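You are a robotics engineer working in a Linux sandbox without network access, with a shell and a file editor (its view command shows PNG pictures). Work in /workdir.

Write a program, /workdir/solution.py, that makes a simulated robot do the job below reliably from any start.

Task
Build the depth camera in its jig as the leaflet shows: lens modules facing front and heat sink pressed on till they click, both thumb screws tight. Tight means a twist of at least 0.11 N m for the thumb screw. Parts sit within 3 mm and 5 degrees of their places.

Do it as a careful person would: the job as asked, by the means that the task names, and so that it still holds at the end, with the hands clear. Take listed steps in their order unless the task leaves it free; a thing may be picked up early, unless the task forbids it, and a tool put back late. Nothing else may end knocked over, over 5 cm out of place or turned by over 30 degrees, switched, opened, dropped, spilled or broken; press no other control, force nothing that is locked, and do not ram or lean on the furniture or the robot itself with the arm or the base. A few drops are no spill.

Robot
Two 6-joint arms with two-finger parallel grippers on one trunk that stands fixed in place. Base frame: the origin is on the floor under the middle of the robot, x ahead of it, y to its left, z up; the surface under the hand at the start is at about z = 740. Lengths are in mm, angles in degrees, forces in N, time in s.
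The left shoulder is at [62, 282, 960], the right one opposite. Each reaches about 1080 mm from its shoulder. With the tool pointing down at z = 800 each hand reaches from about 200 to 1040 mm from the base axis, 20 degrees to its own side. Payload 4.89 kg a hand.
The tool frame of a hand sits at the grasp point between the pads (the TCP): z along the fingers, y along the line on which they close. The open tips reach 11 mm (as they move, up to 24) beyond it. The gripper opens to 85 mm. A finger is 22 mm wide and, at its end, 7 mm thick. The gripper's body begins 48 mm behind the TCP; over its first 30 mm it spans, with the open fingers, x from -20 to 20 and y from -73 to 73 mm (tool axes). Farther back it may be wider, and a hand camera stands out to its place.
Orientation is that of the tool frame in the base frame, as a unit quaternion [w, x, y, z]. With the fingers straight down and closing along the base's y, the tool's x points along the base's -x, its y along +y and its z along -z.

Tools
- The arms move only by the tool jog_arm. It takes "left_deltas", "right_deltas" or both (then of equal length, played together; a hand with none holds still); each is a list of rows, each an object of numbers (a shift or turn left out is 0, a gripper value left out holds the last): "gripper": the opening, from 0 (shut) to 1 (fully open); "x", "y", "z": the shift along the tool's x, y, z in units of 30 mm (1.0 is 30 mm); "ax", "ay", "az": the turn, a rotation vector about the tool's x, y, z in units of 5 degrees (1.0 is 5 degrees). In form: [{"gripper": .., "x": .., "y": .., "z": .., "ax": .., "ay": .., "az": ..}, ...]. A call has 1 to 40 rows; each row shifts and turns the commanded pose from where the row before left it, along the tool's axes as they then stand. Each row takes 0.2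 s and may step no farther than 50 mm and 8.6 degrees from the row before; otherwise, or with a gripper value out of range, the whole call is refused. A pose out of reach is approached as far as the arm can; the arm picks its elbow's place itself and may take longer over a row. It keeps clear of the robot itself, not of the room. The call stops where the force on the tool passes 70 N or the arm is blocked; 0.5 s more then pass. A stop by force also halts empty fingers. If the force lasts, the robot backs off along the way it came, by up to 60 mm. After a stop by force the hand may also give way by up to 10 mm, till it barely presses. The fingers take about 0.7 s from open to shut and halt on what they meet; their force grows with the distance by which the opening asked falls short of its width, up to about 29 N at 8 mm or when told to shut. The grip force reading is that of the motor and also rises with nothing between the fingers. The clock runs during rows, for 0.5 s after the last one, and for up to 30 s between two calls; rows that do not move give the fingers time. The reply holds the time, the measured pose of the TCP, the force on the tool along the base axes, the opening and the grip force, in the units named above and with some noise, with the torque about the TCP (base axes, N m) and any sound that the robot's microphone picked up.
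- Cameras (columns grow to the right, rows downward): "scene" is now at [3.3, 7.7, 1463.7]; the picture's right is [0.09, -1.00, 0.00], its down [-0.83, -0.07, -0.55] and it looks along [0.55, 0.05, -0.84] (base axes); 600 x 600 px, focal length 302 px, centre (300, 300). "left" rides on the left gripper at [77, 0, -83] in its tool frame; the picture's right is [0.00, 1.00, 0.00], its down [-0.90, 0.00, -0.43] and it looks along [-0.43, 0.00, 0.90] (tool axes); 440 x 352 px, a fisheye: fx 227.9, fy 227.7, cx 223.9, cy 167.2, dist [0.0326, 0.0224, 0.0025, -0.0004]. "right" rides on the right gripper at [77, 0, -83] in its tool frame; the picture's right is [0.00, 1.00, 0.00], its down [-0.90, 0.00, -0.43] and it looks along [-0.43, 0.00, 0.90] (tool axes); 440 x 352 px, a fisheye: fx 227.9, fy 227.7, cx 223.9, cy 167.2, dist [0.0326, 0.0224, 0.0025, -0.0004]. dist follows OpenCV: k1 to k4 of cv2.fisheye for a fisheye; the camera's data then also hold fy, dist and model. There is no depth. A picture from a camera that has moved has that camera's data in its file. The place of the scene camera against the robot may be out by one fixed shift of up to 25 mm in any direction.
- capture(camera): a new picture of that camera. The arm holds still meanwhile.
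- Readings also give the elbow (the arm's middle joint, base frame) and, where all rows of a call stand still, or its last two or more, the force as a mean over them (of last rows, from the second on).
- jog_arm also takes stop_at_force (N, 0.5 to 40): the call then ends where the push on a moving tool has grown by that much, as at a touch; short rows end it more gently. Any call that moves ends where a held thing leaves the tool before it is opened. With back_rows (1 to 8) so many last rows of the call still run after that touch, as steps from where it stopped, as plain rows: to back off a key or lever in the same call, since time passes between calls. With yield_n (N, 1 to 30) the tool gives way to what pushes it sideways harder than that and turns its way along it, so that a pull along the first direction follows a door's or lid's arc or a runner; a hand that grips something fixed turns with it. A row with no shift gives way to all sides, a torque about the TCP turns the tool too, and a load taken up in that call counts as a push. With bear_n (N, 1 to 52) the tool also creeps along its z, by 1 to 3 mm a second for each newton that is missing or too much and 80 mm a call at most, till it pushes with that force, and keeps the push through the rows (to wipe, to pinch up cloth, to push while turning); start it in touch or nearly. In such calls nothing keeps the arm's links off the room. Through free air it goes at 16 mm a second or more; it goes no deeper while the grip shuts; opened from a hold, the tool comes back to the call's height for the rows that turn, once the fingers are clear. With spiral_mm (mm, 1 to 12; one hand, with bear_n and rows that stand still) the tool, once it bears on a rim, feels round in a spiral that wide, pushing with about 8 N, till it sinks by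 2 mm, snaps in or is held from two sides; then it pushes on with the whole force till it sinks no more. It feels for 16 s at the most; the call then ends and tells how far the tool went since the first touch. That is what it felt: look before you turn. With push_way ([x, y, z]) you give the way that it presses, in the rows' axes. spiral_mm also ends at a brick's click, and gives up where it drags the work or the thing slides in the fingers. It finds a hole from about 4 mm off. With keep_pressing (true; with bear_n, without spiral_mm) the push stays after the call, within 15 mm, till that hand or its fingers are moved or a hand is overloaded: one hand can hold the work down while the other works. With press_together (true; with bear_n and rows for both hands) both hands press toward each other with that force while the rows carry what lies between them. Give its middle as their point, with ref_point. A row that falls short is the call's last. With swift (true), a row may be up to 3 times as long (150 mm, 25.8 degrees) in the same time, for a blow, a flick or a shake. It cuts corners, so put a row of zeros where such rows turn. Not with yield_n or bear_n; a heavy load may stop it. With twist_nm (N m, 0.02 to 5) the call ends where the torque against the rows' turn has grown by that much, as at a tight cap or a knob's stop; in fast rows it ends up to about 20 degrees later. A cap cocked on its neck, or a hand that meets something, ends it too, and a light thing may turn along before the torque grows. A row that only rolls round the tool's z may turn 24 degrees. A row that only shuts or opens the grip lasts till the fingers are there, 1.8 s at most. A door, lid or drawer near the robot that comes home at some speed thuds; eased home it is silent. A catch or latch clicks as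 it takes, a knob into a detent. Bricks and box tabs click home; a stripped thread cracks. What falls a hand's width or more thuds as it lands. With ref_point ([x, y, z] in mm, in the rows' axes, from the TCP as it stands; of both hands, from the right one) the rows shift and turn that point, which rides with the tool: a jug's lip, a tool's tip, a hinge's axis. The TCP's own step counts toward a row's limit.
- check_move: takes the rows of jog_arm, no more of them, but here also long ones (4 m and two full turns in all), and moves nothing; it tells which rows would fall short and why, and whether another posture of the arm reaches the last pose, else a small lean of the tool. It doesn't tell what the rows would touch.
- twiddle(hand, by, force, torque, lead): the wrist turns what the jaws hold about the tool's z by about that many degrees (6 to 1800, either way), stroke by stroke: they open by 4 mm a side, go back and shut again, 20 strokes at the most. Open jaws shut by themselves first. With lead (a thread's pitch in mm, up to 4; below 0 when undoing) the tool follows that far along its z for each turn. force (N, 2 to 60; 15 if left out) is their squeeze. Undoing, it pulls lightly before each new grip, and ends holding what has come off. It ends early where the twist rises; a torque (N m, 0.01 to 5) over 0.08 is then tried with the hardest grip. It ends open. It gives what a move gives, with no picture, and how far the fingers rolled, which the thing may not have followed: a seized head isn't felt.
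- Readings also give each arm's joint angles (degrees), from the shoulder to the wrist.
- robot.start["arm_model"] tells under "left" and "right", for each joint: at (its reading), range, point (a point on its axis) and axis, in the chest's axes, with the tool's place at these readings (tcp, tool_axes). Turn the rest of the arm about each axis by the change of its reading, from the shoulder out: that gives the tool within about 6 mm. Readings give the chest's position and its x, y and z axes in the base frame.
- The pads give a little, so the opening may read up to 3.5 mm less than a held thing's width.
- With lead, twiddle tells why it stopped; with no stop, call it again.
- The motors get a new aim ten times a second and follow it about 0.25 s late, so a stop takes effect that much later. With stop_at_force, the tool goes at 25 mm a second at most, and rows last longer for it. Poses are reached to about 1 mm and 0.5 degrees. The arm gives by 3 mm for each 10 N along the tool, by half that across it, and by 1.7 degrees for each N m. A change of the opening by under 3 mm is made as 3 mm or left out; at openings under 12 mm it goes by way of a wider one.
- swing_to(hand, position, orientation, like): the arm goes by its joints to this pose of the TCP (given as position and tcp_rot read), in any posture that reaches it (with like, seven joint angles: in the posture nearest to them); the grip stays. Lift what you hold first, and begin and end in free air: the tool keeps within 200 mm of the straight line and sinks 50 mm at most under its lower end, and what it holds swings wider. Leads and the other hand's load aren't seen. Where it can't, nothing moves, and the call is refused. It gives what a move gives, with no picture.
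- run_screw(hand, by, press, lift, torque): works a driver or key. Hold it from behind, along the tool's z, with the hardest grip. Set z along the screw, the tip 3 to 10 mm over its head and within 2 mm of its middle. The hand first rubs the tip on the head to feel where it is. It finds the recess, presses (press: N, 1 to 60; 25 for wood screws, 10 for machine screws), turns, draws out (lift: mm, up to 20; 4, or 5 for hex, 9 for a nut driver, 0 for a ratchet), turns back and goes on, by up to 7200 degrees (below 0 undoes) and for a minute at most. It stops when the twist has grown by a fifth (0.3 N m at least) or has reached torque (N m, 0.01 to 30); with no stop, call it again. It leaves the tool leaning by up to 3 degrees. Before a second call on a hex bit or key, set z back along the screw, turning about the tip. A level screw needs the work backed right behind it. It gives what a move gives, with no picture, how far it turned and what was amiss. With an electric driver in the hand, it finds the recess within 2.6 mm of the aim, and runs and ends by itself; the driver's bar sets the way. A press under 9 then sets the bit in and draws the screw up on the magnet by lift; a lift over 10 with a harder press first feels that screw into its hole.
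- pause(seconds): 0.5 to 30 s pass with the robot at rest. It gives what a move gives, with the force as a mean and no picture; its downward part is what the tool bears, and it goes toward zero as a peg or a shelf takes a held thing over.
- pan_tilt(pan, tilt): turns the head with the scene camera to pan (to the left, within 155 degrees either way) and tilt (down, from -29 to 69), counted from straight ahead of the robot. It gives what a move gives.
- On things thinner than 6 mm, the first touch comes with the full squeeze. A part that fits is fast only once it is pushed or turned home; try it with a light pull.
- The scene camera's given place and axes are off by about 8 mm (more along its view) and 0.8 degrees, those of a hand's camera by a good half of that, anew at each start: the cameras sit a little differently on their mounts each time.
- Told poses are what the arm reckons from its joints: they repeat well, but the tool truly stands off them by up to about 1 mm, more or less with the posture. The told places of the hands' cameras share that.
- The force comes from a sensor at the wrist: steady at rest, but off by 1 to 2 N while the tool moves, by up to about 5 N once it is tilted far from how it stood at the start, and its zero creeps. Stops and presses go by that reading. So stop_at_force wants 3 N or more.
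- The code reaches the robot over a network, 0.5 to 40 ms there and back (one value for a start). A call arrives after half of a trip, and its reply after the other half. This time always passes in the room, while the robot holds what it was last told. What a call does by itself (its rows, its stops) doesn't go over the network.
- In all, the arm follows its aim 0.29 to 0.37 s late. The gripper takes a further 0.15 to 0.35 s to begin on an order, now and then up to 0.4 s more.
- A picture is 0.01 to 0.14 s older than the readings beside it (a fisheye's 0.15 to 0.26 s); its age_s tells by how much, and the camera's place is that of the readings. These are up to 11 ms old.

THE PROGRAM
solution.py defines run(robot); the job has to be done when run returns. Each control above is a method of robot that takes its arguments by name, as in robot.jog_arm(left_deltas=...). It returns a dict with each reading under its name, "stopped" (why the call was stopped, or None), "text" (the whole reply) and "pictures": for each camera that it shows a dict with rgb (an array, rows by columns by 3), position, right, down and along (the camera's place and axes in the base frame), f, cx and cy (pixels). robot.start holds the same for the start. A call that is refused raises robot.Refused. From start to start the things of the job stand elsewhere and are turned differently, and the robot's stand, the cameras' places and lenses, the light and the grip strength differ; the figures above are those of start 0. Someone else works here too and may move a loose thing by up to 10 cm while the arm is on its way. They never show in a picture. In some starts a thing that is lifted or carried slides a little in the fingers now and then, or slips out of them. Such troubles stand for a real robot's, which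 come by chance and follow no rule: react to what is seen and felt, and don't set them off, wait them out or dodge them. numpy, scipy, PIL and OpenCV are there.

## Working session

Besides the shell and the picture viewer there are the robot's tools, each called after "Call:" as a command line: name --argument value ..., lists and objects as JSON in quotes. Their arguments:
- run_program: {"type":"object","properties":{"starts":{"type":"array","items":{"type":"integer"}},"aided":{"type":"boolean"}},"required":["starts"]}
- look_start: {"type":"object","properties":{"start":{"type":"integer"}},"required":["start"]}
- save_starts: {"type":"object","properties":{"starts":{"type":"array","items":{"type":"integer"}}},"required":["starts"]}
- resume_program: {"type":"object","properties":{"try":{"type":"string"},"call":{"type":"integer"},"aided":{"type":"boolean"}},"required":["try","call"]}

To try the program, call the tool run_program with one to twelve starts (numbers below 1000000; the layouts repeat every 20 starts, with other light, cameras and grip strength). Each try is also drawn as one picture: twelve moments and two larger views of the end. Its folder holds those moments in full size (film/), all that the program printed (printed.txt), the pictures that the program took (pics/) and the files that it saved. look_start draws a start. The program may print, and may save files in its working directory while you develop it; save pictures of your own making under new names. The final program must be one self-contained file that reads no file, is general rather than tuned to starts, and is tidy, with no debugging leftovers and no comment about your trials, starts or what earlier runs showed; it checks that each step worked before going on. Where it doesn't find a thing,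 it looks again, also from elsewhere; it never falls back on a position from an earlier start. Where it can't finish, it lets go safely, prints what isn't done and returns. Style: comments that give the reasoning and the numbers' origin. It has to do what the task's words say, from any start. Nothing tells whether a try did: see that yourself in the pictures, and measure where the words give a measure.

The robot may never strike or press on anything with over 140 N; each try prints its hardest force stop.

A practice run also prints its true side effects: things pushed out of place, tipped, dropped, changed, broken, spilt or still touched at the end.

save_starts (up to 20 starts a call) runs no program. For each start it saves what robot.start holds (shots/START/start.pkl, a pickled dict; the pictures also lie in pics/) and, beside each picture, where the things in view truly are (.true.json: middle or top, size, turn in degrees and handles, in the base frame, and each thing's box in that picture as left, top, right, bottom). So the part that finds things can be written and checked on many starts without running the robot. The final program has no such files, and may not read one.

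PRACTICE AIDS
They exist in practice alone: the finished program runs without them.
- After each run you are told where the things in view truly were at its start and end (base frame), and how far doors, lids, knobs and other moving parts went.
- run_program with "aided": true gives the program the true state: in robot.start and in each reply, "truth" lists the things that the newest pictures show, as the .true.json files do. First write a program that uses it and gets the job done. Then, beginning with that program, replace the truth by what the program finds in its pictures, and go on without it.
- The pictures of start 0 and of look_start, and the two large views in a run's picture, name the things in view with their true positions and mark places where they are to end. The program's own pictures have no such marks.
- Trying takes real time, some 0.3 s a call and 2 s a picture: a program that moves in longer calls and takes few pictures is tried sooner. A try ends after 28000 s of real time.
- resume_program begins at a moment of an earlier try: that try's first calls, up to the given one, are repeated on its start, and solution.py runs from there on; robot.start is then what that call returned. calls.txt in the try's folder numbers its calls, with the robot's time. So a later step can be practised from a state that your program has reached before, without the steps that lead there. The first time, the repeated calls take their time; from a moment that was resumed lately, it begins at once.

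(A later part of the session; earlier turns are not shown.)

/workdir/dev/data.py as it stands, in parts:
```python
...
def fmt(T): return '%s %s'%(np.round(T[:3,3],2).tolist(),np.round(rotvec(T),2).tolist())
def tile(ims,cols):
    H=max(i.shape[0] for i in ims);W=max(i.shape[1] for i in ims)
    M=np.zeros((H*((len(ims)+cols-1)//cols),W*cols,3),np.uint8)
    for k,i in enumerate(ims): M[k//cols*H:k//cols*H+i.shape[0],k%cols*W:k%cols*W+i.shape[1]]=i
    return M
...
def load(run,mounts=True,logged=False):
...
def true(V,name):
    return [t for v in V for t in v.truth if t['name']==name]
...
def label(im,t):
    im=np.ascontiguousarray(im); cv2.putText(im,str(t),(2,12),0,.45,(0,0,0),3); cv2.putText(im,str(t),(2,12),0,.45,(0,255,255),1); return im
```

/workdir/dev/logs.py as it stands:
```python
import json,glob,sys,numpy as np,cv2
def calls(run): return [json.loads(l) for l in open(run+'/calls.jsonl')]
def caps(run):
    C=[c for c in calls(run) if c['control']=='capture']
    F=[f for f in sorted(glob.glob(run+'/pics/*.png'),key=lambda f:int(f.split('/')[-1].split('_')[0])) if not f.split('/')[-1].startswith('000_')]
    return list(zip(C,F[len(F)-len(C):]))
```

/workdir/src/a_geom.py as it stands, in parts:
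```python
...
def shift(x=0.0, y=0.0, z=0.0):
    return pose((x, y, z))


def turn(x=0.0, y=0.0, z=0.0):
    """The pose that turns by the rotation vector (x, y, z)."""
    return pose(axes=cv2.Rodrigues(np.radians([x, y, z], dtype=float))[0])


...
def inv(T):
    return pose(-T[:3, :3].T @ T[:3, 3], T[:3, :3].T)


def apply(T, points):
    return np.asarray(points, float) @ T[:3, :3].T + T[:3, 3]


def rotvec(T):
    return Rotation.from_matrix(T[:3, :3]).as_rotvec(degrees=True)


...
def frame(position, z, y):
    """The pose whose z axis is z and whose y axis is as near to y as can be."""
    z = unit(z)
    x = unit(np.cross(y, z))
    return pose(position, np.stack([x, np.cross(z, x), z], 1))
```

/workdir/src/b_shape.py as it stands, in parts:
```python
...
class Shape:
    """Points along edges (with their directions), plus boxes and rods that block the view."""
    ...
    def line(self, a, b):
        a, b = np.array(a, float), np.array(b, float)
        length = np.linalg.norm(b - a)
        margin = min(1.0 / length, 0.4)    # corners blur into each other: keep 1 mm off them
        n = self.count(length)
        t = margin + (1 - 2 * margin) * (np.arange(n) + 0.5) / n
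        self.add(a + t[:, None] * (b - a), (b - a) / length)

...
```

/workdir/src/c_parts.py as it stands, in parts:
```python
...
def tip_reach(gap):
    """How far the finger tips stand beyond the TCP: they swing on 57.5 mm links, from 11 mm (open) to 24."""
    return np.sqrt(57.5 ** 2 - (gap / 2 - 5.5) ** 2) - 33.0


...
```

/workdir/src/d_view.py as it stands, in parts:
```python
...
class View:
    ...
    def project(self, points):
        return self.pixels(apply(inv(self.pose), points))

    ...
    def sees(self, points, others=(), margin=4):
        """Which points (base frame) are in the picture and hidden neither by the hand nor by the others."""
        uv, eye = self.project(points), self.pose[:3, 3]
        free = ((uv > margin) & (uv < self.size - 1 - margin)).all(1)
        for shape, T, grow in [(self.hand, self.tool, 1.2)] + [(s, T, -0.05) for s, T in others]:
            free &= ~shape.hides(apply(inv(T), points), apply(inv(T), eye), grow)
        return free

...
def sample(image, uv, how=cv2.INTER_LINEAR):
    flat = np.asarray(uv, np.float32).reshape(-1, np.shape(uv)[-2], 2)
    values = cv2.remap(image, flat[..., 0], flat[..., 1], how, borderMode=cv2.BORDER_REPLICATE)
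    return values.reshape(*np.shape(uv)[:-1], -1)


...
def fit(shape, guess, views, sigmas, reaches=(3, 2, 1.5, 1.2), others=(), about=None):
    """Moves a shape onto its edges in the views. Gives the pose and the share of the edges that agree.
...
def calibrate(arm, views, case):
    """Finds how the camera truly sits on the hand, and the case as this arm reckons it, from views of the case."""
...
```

View /workdir/v/m.png

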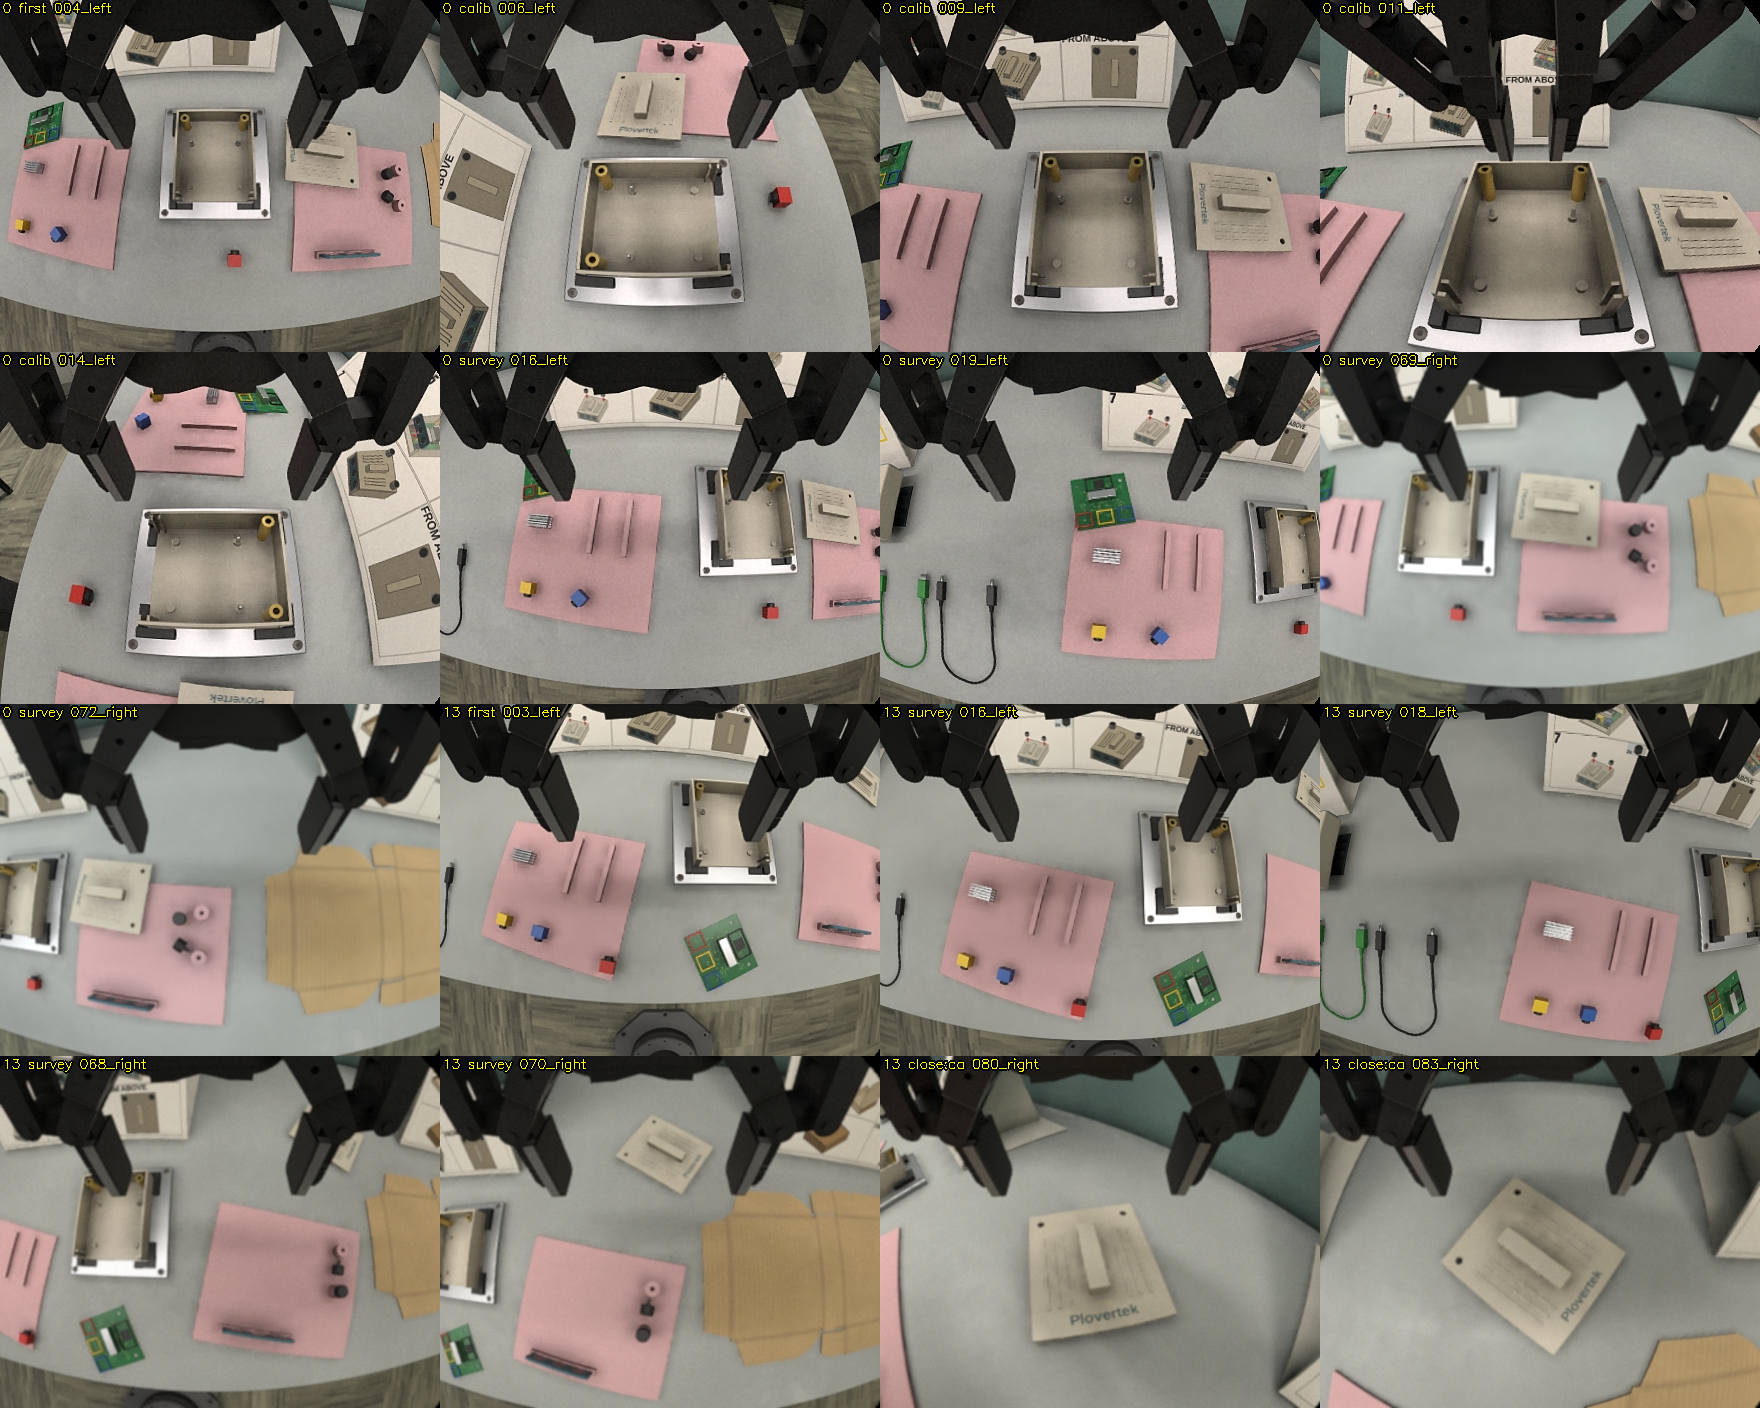

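```bash
cd /workdir && cat > dev/c1.py <<'E'
exec(open('/workdir/dev/data.py').read())
M={}
for s in range(20):
    arms,V=load(s,False); C=true(V,'camera case')[0]['centre']; C=shift(C[0],C[1],750)@turn(z=-90)
    for k,a in arms.items():
        vs=[v for v in V if v.tag=='calib' and v.arm is a]
        t=time.time(); case,sc=calibrate(a,vs,C@shift(2,-1)); M[s,k]=(a.mount_error,case)
        print(s,k,fmt(inv(C)@case),'%.2f'%sc,fmt(a.mount_error),[v.gap for v in vs],'%.1fs'%(time.time()-t))
pickle.dump(M,open('dev/mounts.pkl','wb'))
E
python3 dev/c1.py
cat > /tmp/a.py <<'E'
exec(open('/workdir/dev/data.py').read())
def rect(v,T,x0,x1,y0,y1,s=8):
    x,y=np.meshgrid(np.arange(x0,x1,1/s),np.arange(y0,y1,1/s))
    im=sample(v.image,v.project(apply(T,np.stack([x,y,0*x],-1))),cv2.INTER_CUBIC)[...,::-1]
    return im
rows=[]
for sel in (1,2):
  acc=[]
  for s in range(20):
    arms,V=load(s)
    for a in arms.values():
        v=[v for v in V if v.tag=='calib' and v.arm is a][sel]
        t=tip_reach(v.gap); r=[]
        for k in(-1,1):
            T=v.tool@frame((11,k*v.gap/2,t),(1,0,0),(0,0,1)); r.append(rect(v,T,-20,20,-45,8,10))
        acc.append(np.hstack(r))
  m=np.mean(acc,0); im=(255*np.clip(m/200,0,1)**.6).astype(np.uint8).copy()
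  for x in range(0,800,50): cv2.line(im,(x,0),(x,12),(0,255,255),1); cv2.line(im,(x,445),(x,455),(0,255,255),1)
  for x in (200,600): cv2.line(im,(x,0),(x,30),(0,0,255),1)
  for y in range(0,530,50): cv2.line(im,(0,y),(12,y),(0,255,255),1)
  rows.append(im)
cv2.imwrite('v/m.png',np.hstack(rows))
E
python3 /tmp/a.py
```

```text
0 left [-0.39, 0.41, 0.51] [-0.03, 0.14, -0.16] 0.85 [-3.55, 2.48, -0.76] [-0.17, 0.51, 0.14] [85.1, 85.1, 20.0, 85.1] 0.3s
0 right [-0.18, 0.14, 0.37] [0.06, 0.18, -0.07] 0.73 [3.69, 2.4, -3.46] [-0.35, 0.22, -0.15] [85.1, 85.1, 20.0, 85.1] 0.3s
1 left [0.37, -0.9, 1.51] [-0.09, -0.05, 0.5] 0.81 [-0.62, 0.95, -2.04] [0.19, 0.44, -0.2] [85.1, 85.1, 20.5, 85.1] 0.2s
1 right [0.27, -0.04, 0.22] [0.09, 0.03, 0.41] 0.79 [0.15, -3.83, -1.89] [-0.03, 0.27, -0.14] [85.1, 85.1, 20.1, 85.1] 0.2s
2 left [-0.28, -0.47, 0.31] [-0.14, 0.08, 0.15] 0.80 [-1.12, -4.93, 1.7] [-0.31, 0.01, -0.12] [85.2, 85.2, 20.0, 85.2] 0.3s
2 right [-0.18, -0.03, -0.68] [-0.05, 0.17, 0.15] 0.83 [-2.07, 1.93, 5.32] [0.41, 0.21, 0.01] [85.2, 85.2, 19.6, 85.2] 0.3s
3 left [0.39, 0.06, 0.64] [0.06, 0.03, 0.34] 0.83 [-2.26, 4.43, -3.76] [-0.2, 0.76, -0.36] [85.1, 85.1, 20.3, 85.1] 0.2s
3 right [0.09, -0.1, -0.26] [-0.01, 0.02, 0.29] 0.78 [-0.5, 0.61, 1.66] [-0.51, 0.21, 0.01] [85.1, 85.1, 19.6, 85.1] 0.2s
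4 left [0.18, 0.73, 1.52] [-0.05, 0.06, 0.57] 0.83 [3.52, 1.55, 6.5] [-0.35, 0.06, -0.23] [85.3, 85.3, 20.3, 84.8] 0.2s
4 right [0.17, -0.23, 1.14] [-0.0, 0.23, 0.12] 0.71 [0.36, 5.16, -8.8] [1.23, 0.19, -0.03] [85.3, 85.3, 20.3, 85.3] 0.2s
5 left [-0.2, 0.16, 0.43] [0.0, 0.03, 0.15] 0.72 [4.16, 1.04, -10.79] [-0.35, -0.1, -0.01] [85.3, 85.3, 20.0, 85.3] 0.2s
5 right [0.12, 0.46, -0.49] [0.05, -0.06, 0.33] 0.83 [2.82, -0.64, 0.44] [-0.09, 0.35, -0.2] [85.3, 85.3, 20.0, 85.3] 0.2s
6 left [-0.73, -0.28, 0.62] [0.0, 0.15, 0.57] 0.82 [-2.41, 3.84, -0.62] [0.23, 0.38, -0.5] [85.1, 85.1, 20.1, 85.1] 0.2s
6 right [-0.4, 0.21, 0.28] [0.08, -0.02, 0.37] 0.82 [1.25, 0.22, -0.32] [0.24, -0.01, -0.48] [85.1, 85.1, 19.8, 85.1] 0.2s
7 left [0.67, 0.07, 0.81] [-0.04, 0.03, 0.3] 0.73 [-2.59, 0.55, 3.15] [-0.66, -0.02, -0.28] [85.1, 85.1, 20.4, 85.1] 0.2s
7 right [1.28, 0.24, 0.32] [0.37, 0.8, -0.6] 0.40 [2.38, -0.18, -0.49] [-1.73, -1.46, -0.27] [85.1, 85.1, 19.6, 85.1] 0.2s
8 left [-0.12, -0.64, 0.23] [-0.03, 0.11, 0.29] 0.82 [-1.5, 0.75, -0.94] [-0.57, 0.28, -0.84] [85.1, 85.1, 19.9, 84.7] 0.2s
8 right [-0.5, -0.19, -1.25] [-0.05, 0.13, -0.26] 0.69 [0.37, 3.25, -5.16] [0.01, -0.02, -0.21] [85.1, 85.1, 19.9, 85.1] 0.2s
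9 left [-0.61, 0.32, 1.08] [0.01, 0.04, 0.17] 0.79 [0.32, 1.61, -0.04] [0.17, 0.14, -0.07] [85.1, 85.1, 19.5, 85.1] 0.2s
9 right [-0.02, -0.53, 0.56] [0.0, 0.02, 0.24] 0.81 [-2.76, 0.5, 1.18] [0.22, 0.32, -0.04] [85.1, 85.1, 20.5, 84.8] 0.2s
10 left [0.24, -0.79, 0.49] [0.07, 0.08, 0.4] 0.76 [4.44, 0.46, 1.3] [-0.51, 0.51, -0.18] [85.3, 85.3, 20.5, 85.0] 0.2s
10 right [-0.7, -0.34, 0.09] [0.02, 0.13, 0.0] 0.76 [1.44, -5.23, 2.3] [0.01, 0.35, 0.55] [85.3, 85.3, 20.5, 85.3] 0.2s
11 left [-0.75, 0.06, 0.65] [0.04, 0.08, 0.17] 0.85 [2.28, 0.76, 1.06] [0.17, 0.14, -0.16] [85.1, 85.1, 20.0, 85.1] 0.2s
11 right [-0.19, 0.75, 0.89] [0.1, 0.1, -0.13] 0.82 [0.94, 2.25, 3.35] [0.01, 0.42, 0.19] [85.1, 85.1, 20.3, 85.1] 0.2s
12 left [-1.76, -0.67, -0.08] [-0.0, 0.22, -0.71] 0.85 [0.93, -0.6, -4.15] [-0.28, 0.05, 0.65] [85.2, 85.2, 19.9, 85.2] 0.2s
12 right [-0.09, -0.46, -0.34] [-0.04, 0.04, 0.35] 0.76 [-1.65, 1.78, -5.26] [0.29, 0.15, -0.23] [85.2, 85.2, 20.4, 85.2] 0.2s
13 left [-0.1, -0.32, 0.74] [0.03, 0.0, -0.01] 0.84 [1.08, -2.1, 6.89] [0.02, 0.29, 0.05] [85.2, 85.2, 19.9, 85.2] 0.2s
13 right [-0.57, -0.01, 0.03] [0.06, 0.18, 0.23] 0.75 [-4.35, -2.02, 1.53] [-0.41, 0.25, 0.06] [85.2, 85.2, 19.9, 85.2] 0.2s
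14 left [-1.11, -0.92, 0.94] [-0.22, 0.13, -0.15] 0.84 [-0.18, 1.85, 0.73] [-0.09, -0.61, -0.34] [85.2, 85.2, 20.0, 85.2] 0.2s
14 right [-0.3, -0.26, -0.8] [-0.07, 0.18, -0.4] 0.81 [4.96, 2.27, -8.59] [0.22, 0.06, 0.3] [85.2, 85.2, 20.4, 85.2] 0.2s
15 left [-0.5, 0.86, 0.25] [0.07, 0.13, 0.17] 0.82 [1.51, 0.8, -6.17] [-0.26, -0.3, -0.57] [85.2, 85.2, 20.0, 85.2] 0.2s
15 right [0.28, -0.01, -0.61] [0.08, 0.04, 0.07] 0.84 [-1.75, 1.24, -0.72] [-0.17, -0.11, 0.48] [85.2, 85.2, 20.4, 85.2] 0.2s
16 left [0.29, 0.33, 0.62] [-0.03, 0.01, 0.23] 0.81 [0.15, 0.79, 1.57] [-0.08, 0.63, 0.33] [85.1, 85.1, 19.6, 85.1] 0.2s
16 right [-0.41, -0.39, -0.46] [-0.01, 0.2, 0.13] 0.74 [1.49, -2.31, 1.85] [0.14, 0.52, -0.07] [85.1, 85.1, 20.5, 85.1] 0.2s
17 left [1.59, -0.34, 0.42] [0.61, -1.53, -0.78] 0.39 [1.48, 0.58, -5.45] [-0.7, 0.02, 0.46] [85.2, 85.2, 19.7, 84.7] 0.2s
17 right [-0.44, 0.14, -0.28] [0.03, 0.05, -0.31] 0.84 [1.62, 0.42, 5.59] [0.63, 0.37, 0.25] [85.2, 85.2, 19.9, 85.2] 0.2s
18 left [1.7, 0.03, -0.08] [0.22, -0.06, -0.67] 0.34 [-0.31, 3.31, -3.87] [0.17, 0.46, 0.62] [85.3, 85.3, 20.4, 84.7] 0.2s
18 right [-0.63, -1.06, 0.03] [-0.08, 0.15, 0.22] 0.82 [-1.2, 3.33, -1.59] [0.31, 0.16, 0.2] [85.3, 85.3, 20.4, 85.3] 0.2s
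19 left [0.21, 0.71, 0.77] [0.06, -0.03, 0.05] 0.80 [1.28, 1.78, 3.27] [-0.29, 0.15, -0.31] [85.2, 85.2, 19.6, 85.2] 0.2s
19 right [0.05, 0.17, 0.41] [0.1, -0.04, 0.69] 0.84 [-1.01, -1.78, 1.56] [-0.33, 0.84, -0.91] [85.2, 85.2, 20.4, 85.2] 0.2s
```

View /workdir/v/m.png

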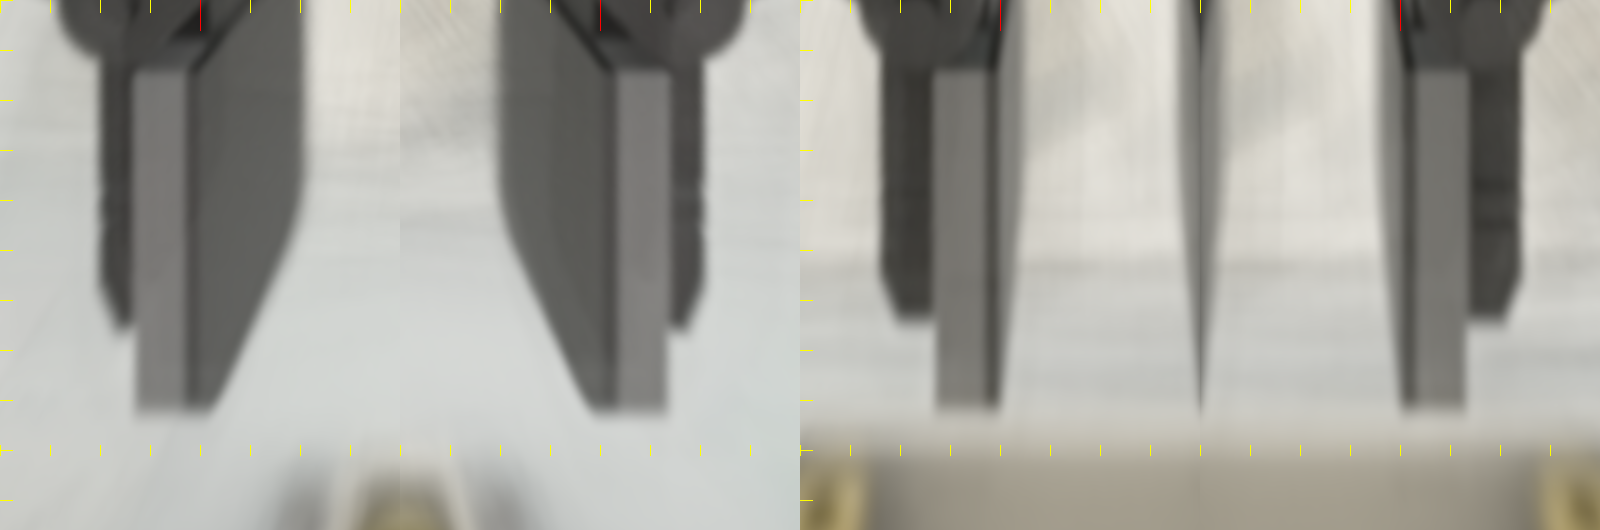

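```bash
cd /workdir && cat > /tmp/a.py <<'E'
exec(open('/workdir/dev/data.py').read())
def pads(gap):
    s=Shape(1.5); t=tip_reach(gap)
    for k in(-1,1):
        s.line((11,k*(gap/2+6.6),t-37),(11,k*(gap/2+6.6),t-4))
        s.line((11,k*(gap/2+1.4),t-37),(11,k*(gap/2+1.4),t-4))
        s.line((11,k*(gap/2),t-3.8),(11,k*(gap/2+6.6),t-3.8))
        s.line((11,k*(gap/2+1.4),t-37.9),(11,k*(gap/2+6.6),t-37.9))
        s.line((-11,k*(gap/2),t-3.8),(11,k*gap/2,t-3.8))
        s.line((-11,k*(gap/2),t-3.8),(-11,k*gap/2,t-30))
    return s
R=[]
for s in range(20):
    arms,V=load(s)
    for k,a in arms.items():
        if (s,k) in((7,'right'),(17,'left'),(18,'left')): continue
        r=[]
        for v in [v for v in V if v.tag=='calib' and v.arm is a]:
            v.hand=pads(v.gap)
            T,sc=fit(v.hand,v.tool@shift(z=0),[v],[.01,2,2,.01,.01,2],(2,1.5,1.2),about=v.tool@shift(11,0,tip_reach(v.gap)-15))
            D=inv(v.tool@shift(11,0,0))@T@shift(11,0,0); r+=[D[1,3],D[2,3],rotvec(D)[2],sc]
        R.append(r); print(s,k,np.round(r,2))
print(np.mean(R,0).round(2),np.std(R,0).round(2))
E
python3 /tmp/a.py
```

```text
0 left [-0.09 -0.27 -0.1   0.74 -0.08 -0.27 -0.08  0.72 -0.02 -0.42 -0.35  0.77
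 -0.01 -0.19 -0.05  0.76]
0 right [ 0.01 -0.59  0.24  0.66 -0.04 -0.58  0.33  0.64 -0.11 -0.7  -0.13  0.85
 -0.01 -0.6   0.26  0.67]
1 left [-0.02  1.6  -0.51  0.77 -0.02  1.5  -0.49  0.77 -0.06  1.5  -0.47  0.85
 -0.09  1.53 -0.62  0.75]
1 right [-0.29  0.51 -0.11  0.57 -0.26  0.55 -0.07  0.57 -0.11  0.33 -0.19  0.85
  0.18  0.53 -0.2   0.53]
2 left [ 0.03  0.16 -0.02  0.72  0.01  0.14 -0.03  0.73 -0.14  0.05 -0.17  0.83
 -0.    0.31 -0.04  0.77]
2 right [-0.17  0.53 -0.    0.62 -0.2   0.54 -0.    0.61 -0.06  0.37 -0.03  0.86
 -0.17  0.51 -0.    0.62]
3 left [-0.52  0.25 -0.31  0.49 -0.51  0.24 -0.32  0.51 -0.13  0.24 -0.59  0.76
 -0.51  0.24 -0.31  0.5 ]
3 right [-0.07  0.2  -0.21  0.58 -0.11  0.23 -0.24  0.57 -0.02  0.08 -0.63  0.79
 -0.18  0.21 -0.23  0.53]
4 left [ 0.12  0.32 -0.26  0.74  0.09  0.3  -0.28  0.74 -0.03  0.07 -0.26  0.83
  0.19  0.21 -0.24  0.7 ]
4 right [-0.31  0.42 -0.38  0.2   0.67  1.62  0.81  0.24  0.16 -1.78 -0.35  0.48
  0.65  1.75  0.9   0.22]
5 left [-0.05  0.32  0.01  0.66 -0.16  0.25  0.05  0.62  0.07 -0.03 -0.36  0.69
 -0.05  0.43  0.01  0.72]
5 right [-0.09  0.14 -0.03  0.79 -0.06  0.14 -0.03  0.77 -0.05 -0.26 -0.06  0.81
 -0.07  0.13 -0.05  0.79]
6 left [-0.13 -0.46 -0.42  0.5  -0.14 -0.48 -0.42  0.5   0.27 -0.36 -0.39  0.83
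 -0.18 -0.47 -0.43  0.49]
6 right [ 0.38 -0.3  -0.26  0.69  0.36 -0.29 -0.23  0.69  0.29 -0.39 -0.36  0.88
  0.21 -0.33 -0.25  0.61]
7 left [-0.09 -0.63 -0.18  0.54 -0.14 -0.61 -0.25  0.54  0.   -0.74 -0.2   0.8
  0.04 -0.55 -0.33  0.62]
8 left [-0.36  0.43 -0.19  0.5  -0.35  0.43 -0.19  0.5  -0.02  0.43 -0.24  0.83
 -0.31  0.41 -0.15  0.5 ]
8 right [ 0.06  0.93  0.21  0.49  0.04  0.93  0.3   0.49  0.   -0.58 -1.55  0.56
  0.06  0.98  0.32  0.49]
9 left [-0.03 -0.02 -0.01  0.57 -0.04 -0.05 -0.06  0.56  0.19 -0.09  0.32  0.73
 -0.06 -0.02 -0.01  0.55]
9 right [-0.12 -0.35 -0.24  0.66 -0.09 -0.37 -0.19  0.66 -0.02 -0.37 -0.24  0.86
 -0.11 -0.26 -0.26  0.71]
10 left [ 0.34  0.01 -0.18  0.62  0.04  0.01 -0.21  0.56  0.2  -0.15 -0.48  0.82
  0.32  0.06 -0.24  0.64]
10 right [ 0.12  0.13  0.18  0.69  0.15  0.14  0.24  0.68  0.07 -0.09 -0.05  0.85
  0.09  0.11  0.19  0.67]
11 left [ 0.36 -0.04 -0.09  0.57 -0.23 -0.1  -0.04  0.56  0.06 -0.   -0.01  0.79
 -0.2  -0.04 -0.01  0.56]
11 right [-0.11 -0.34  0.2   0.75 -0.09 -0.32  0.2   0.74 -0.15 -0.18  0.09  0.82
 -0.04 -0.35  0.22  0.72]
12 left [0.19 0.04 0.85 0.59 0.19 0.03 0.86 0.57 0.21 0.15 0.14 0.72 0.14 0.05
 0.84 0.58]
12 right [ 0.05 -0.49 -0.17  0.69  0.02 -0.47 -0.18  0.68 -0.08 -0.7  -0.46  0.85
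 -0.02 -0.5  -0.27  0.66]
13 left [ 0.22  0.72  0.08  0.58 -0.27  0.71  0.09  0.58 -0.03  0.56  0.23  0.84
  0.08  0.87  0.22  0.71]
13 right [ 0.1  -0.66 -0.09  0.72  0.1  -0.67 -0.07  0.71 -0.1  -1.    0.    0.7
  0.09 -0.65 -0.06  0.71]
14 left [ 0.11  0.06  0.25  0.7   0.17  0.02  0.25  0.7   0.03 -0.12  0.13  0.85
  0.07  0.11  0.26  0.77]
14 right [0.32 0.85 0.43 0.61 0.35 0.9  0.45 0.61 0.09 0.49 0.38 0.83 0.41 0.88
 0.38 0.55]
15 left [ 0.01  0.67 -0.02  0.68  0.02  0.63 -0.06  0.66 -0.14  0.54 -0.11  0.88
 -0.01  0.64 -0.05  0.66]
15 right [-0.25  0.16 -0.05  0.58 -0.23  0.09  0.01  0.56 -0.09  0.07 -0.38  0.82
 -0.21  0.2  -0.08  0.6 ]
16 left [-0.2   0.22 -0.19  0.51 -0.24  0.21 -0.23  0.5   0.08  0.08 -0.46  0.8
 -0.2   0.21 -0.2   0.51]
16 right [ 0.02  0.57  0.09  0.46  0.    0.56  0.11  0.47 -0.38  0.34 -0.26  0.85
 -0.08  0.59 -0.01  0.49]
17 right [0.41 0.37 0.37 0.74 0.4  0.37 0.36 0.72 0.32 0.3  0.22 0.86 0.55 0.28
 0.4  0.68]
18 right [ 0.16  0.15 -0.09  0.63  0.17  0.18 -0.06  0.63  0.23 -0.01 -0.13  0.85
  0.04  0.11 -0.06  0.57]
19 left [ 0.11 -0.25  0.09  0.73  0.13 -0.25  0.16  0.72  0.   -0.3  -0.01  0.79
  0.09 -0.28  0.1   0.74]
19 right [-0.14 -0.34 -0.55  0.77 -0.14 -0.31 -0.54  0.75 -0.16 -0.53 -0.54  0.9
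 -0.13 -0.34 -0.58  0.75]
[ 0.    0.14 -0.04  0.62 -0.01  0.16 -0.    0.62  0.01 -0.09 -0.21  0.8
  0.02  0.18 -0.02  0.62] [0.21 0.48 0.27 0.12 0.22 0.53 0.3  0.11 0.15 0.54 0.34 0.08 0.22 0.54
 0.32 0.11]
```

```bash
cd /workdir && cat > /tmp/a.py <<'E'
exec(open('/workdir/dev/data.py').read())
import matplotlib
E
python3 /tmp/a.py; cat > dev/c2.py <<'E'
exec(open('/workdir/dev/data.py').read())
def bench(v):
    px=cv2.blur(v.rgb.astype(np.float32),(5,5))[::3,::3].reshape(-1,3); px=px[(px.min(1)>70)&(px.max(1)<245)]
    c=np.log(px[:,[0,2]]/px[:,[1]])
    H,ex,ey=np.histogram2d(c[:,0],c[:,1],40,[[-.2,.2],[-.2,.2]]); H=ndimage.gaussian_filter(H,1); i,j=np.unravel_index(H.argmax(),H.shape)
    near=np.hypot(c[:,0]-ex[i]-.005,c[:,1]-ey[j]-.005)<.025
    return np.median(px[near],0)
S={}
rng=np.random.default_rng(0)
for s in range(20):
    arms,V=load(s)
    for a in arms.values():
        vs=[v for v in V if v.arm is a]; B=[bench(v) for v in vs if v.tag in('first','calib','survey')]; a.white=np.median(B,0)
        print(s,a.side,a.white,np.round([b.mean() for b in B]),np.round([np.log(b[0]/b[2]) for b in B],2))
        for v in vs:
            for t in v.truth:
                n=t['name']
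                if 'size' not in t or t.get('tilt',0)>5 or not(v.tag=='survey' or n in v.tag or n=='camera case' and v.tag=='calib' or n=='parts pad'): continue
                T=shift(*t['centre'])@turn(z=t['yaw']); U=rng.uniform(-1,1,(40,3))
                P={'lens module':U*[6,5,6]+[0,3,0],'heat sink':U*[14,6,6],'face plate':U*[42,0,2]+[0,0,13],'camera cover':U*[45,55,0]-[0,0,2],'thumb screw':U*[4,4,3]+[0,0,5],'circuit board':U*[38,5,0]+[0,-9,-6],
                   'camera case':U*[45,55,0]-[0,0,14],'parts pad':U*[100,90,0]+[0,0,745-t['centre'][2]]}.get(n)
                if P is None: continue
                P=apply(T,P); ok=v.sees(P)
                if ok.sum()<20: continue
                S.setdefault(n,[]).append(sample(v.rgb.astype(np.float32),v.project(P[ok])[None])[0]/a.white)
pickle.dump(S,open('/tmp/S.pkl','wb'))
ims=[]
for n,l in S.items():
    c=np.vstack(l); q=np.log(c+.1); u=q[:,0]-q[:,1]; w=q[:,2]-q[:,1]; L=c.max(1)
    row=[]
    for X,Y,rg in ((u,w,[[-1.2,1.4],[-1.4,1.2]]),(u-w,L,[[-1.3,1.3],[0,1.8]])):
        H=np.histogram2d(X,Y,260,rg)[0].T[::-1]; im=cv2.applyColorMap((255*(H/H.max())**.3).astype(np.uint8),cv2.COLORMAP_INFERNO)
        for g in np.arange(-1.2,1.81,.2):
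            x=int((g-rg[0][0])/(rg[0][1]-rg[0][0])*260); y=259-int((g-rg[1][0])/(rg[1][1]-rg[1][0])*260); col=(0,160,0) if abs(g)<.01 else (60,60,60)
            o=im.copy(); cv2.line(o,(x,0),(x,260),col,1); cv2.line(o,(0,y),(260,y),col,1); im=np.maximum(im,o)
        row.append(im)
    ims.append(label(cv2.resize(np.hstack(row),None,fx=1.2,fy=1.2),n))
cv2.imwrite('v/m.png',tile(ims,3))
E
python3 dev/c2.py
```

```text
0 left [157.04 155.48 150.  ] [149. 156. 142. 154. 153. 158. 157.] [0.05 0.05 0.05 0.05 0.05 0.05 0.05]
0 right [165.66 170.85 166.11] [168. 172. 164. 167. 172. 165.] [-0.   -0.   -0.01 -0.   -0.   -0.  ]
1 left [175.84 171.28 160.72] [168. 184. 160. 168. 176. 182. 169.] [0.09 0.09 0.09 0.1  0.1  0.09 0.09]
1 right [163.26001 161.9     151.85   ] [152. 159. 153. 170. 164. 159.] [0.07 0.07 0.07 0.07 0.07 0.07]
2 left [145.96 153.28 156.64] [160. 149. 152. 158. 148. 146. 162.] [-0.07 -0.07 -0.07 -0.08 -0.07 -0.07 -0.07]
2 right [164.45999 170.31    173.18   ] [166. 170. 163. 172. 168. 172.] [-0.05 -0.05 -0.06 -0.05 -0.05 -0.05]
3 left [165.72 172.04 168.76] [169. 155. 166. 177. 163. 185. 169.] [-0.02 -0.02 -0.02 -0.02 -0.02 -0.02 -0.02]
3 right [185.38 188.84 192.62] [181. 177. 197. 201. 180. 210.] [-0.04 -0.04 -0.04 -0.04 -0.04 -0.04]
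4 left [162.68 166.04 158.84] [168. 145. 156. 164. 163. 166. 162.] [0.02 0.02 0.02 0.02 0.02 0.02 0.02]
4 right [152.56 160.14 153.84] [145. 160. 165. 151. 167. 147.] [-0.01 -0.01 -0.01 -0.01 -0.01 -0.01]
5 left [194.92 193.52 191.48] [193. 178. 179. 203. 188. 195. 195.] [0.02 0.01 0.01 0.01 0.01 0.01 0.01]
5 right [173.29999 173.9     167.3    ] [165. 181. 178. 171. 172. 169.] [0.04 0.03 0.03 0.03 0.04 0.04]
6 left [155.52 156.82 151.48] [155. 141. 143. 159. 157. 166. 148.] [0.03 0.02 0.03 0.03 0.03 0.02 0.02]
6 right [146.16 153.28 151.94] [143. 153. 152. 152. 149. 149.] [-0.04 -0.04 -0.04 -0.04 -0.04 -0.04]
7 left [179.84 188.8  189.  ] [217. 184. 194. 186. 181. 204. 169.] [-0.05 -0.05 -0.05 -0.05 -0.05 -0.05 -0.05]
7 right [176.66 186.08 193.66] [185. 177. 191. 186. 185. 197.] [-0.09 -0.1  -0.09 -0.09 -0.09 -0.09]
8 left [154.12 148.4  137.84] [148. 132. 145. 144. 166. 152. 147.] [0.11 0.12 0.12 0.11 0.12 0.11 0.11]
8 right [135.82     132.34     120.899994] [126. 127. 137. 124. 137. 133.] [0.12 0.12 0.11 0.12 0.11 0.12]
9 left [163.48 177.94 183.04] [182. 163. 175. 183. 170. 180. 172.] [-0.11 -0.11 -0.11 -0.12 -0.11 -0.11 -0.11]
9 right [163.18 176.78 180.1 ] [176. 170. 175. 167. 201. 172.] [-0.1  -0.1  -0.1  -0.1  -0.1  -0.09]
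10 left [171.08 179.   175.64] [176. 159. 152. 172. 175. 177. 178.] [-0.03 -0.03 -0.03 -0.04 -0.03 -0.03 -0.03]
10 right [172.06    168.16    160.73999] [162. 162. 164. 189. 170. 183.] [0.07 0.07 0.07 0.07 0.07 0.07]
11 left [164.2  165.56 161.24] [163. 168. 150. 174. 156. 168. 164.] [0.02 0.02 0.02 0.02 0.02 0.02 0.02]
11 right [155.20001 154.57999 149.3    ] [152. 154. 168. 150. 151. 159.] [0.04 0.04 0.04 0.04 0.04 0.05]
12 left [168.3  170.2  166.04] [173. 154. 175. 165. 168. 174. 163.] [0.01 0.01 0.01 0.01 0.01 0.01 0.01]
12 right [149.97    160.34    164.51999] [145. 163. 154. 158. 159. 159.] [-0.09 -0.09 -0.09 -0.09 -0.09 -0.09]
13 left [150.72 150.32 142.76] [159. 136. 148. 154. 145. 156. 138.] [0.05 0.06 0.05 0.05 0.06 0.05 0.05]
13 right [156.22 155.9  147.58] [159. 145. 168. 156. 150. 149.] [0.06 0.05 0.05 0.06 0.06 0.06]
14 left [162.12 166.6  167.08] [152. 165. 151. 168. 165. 166. 171.] [-0.03 -0.03 -0.03 -0.03 -0.03 -0.03 -0.03]
14 right [167.20001 169.95999 169.68   ] [183. 165. 173. 159. 152. 178.] [-0.01 -0.02 -0.01 -0.02 -0.01 -0.01]
15 left [164.56 162.6  153.64] [160. 155. 143. 168. 156. 164. 168.] [0.07 0.06 0.06 0.06 0.07 0.07 0.07]
15 right [165.28 172.   166.94] [154. 169. 164. 171. 168. 169.] [-0.01 -0.02 -0.02 -0.01 -0.01 -0.01]
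16 left [129.56 137.28 134.16] [139. 134. 133. 144. 142. 133. 132.] [-0.04 -0.03 -0.04 -0.04 -0.03 -0.04 -0.04]
16 right [152.38    162.04001 161.92   ] [143. 149. 156. 167. 161. 163.] [-0.06 -0.06 -0.06 -0.06 -0.06 -0.06]
17 left [134.   140.36 135.04] [127. 136. 131. 135. 137. 156. 143.] [-0.   -0.01 -0.01 -0.01 -0.01 -0.01 -0.01]
17 right [129.75 135.85 130.81] [121. 139. 149. 133. 131. 125.] [-0.01 -0.01  0.2  -0.01 -0.01 -0.01]
18 left [147.12 146.76 143.56] [148. 144. 149. 161. 135. 146. 140.] [0.03 0.03 0.03 0.02 0.03 0.02 0.02]
18 right [147.88 144.94 137.16] [138. 143. 143. 153. 155. 143.] [0.07 0.07 0.07 0.07 0.07 0.08]
19 left [146.32 152.28 155.4 ] [148. 162. 153. 151. 144. 162. 139.] [-0.06 -0.05 -0.06 -0.06 -0.06 -0.06 -0.06]
19 right [124.240005 134.72     135.46    ] [124. 143. 133. 132. 131. 129.] [-0.09 -0.09 -0.1  -0.08 -0.09 -0.09]Traceback (most recent call last):
  File "/tmp/a.py", line 2, in <module>
    import matplotlib
ModuleNotFoundError: No module named 'matplotlib'
```

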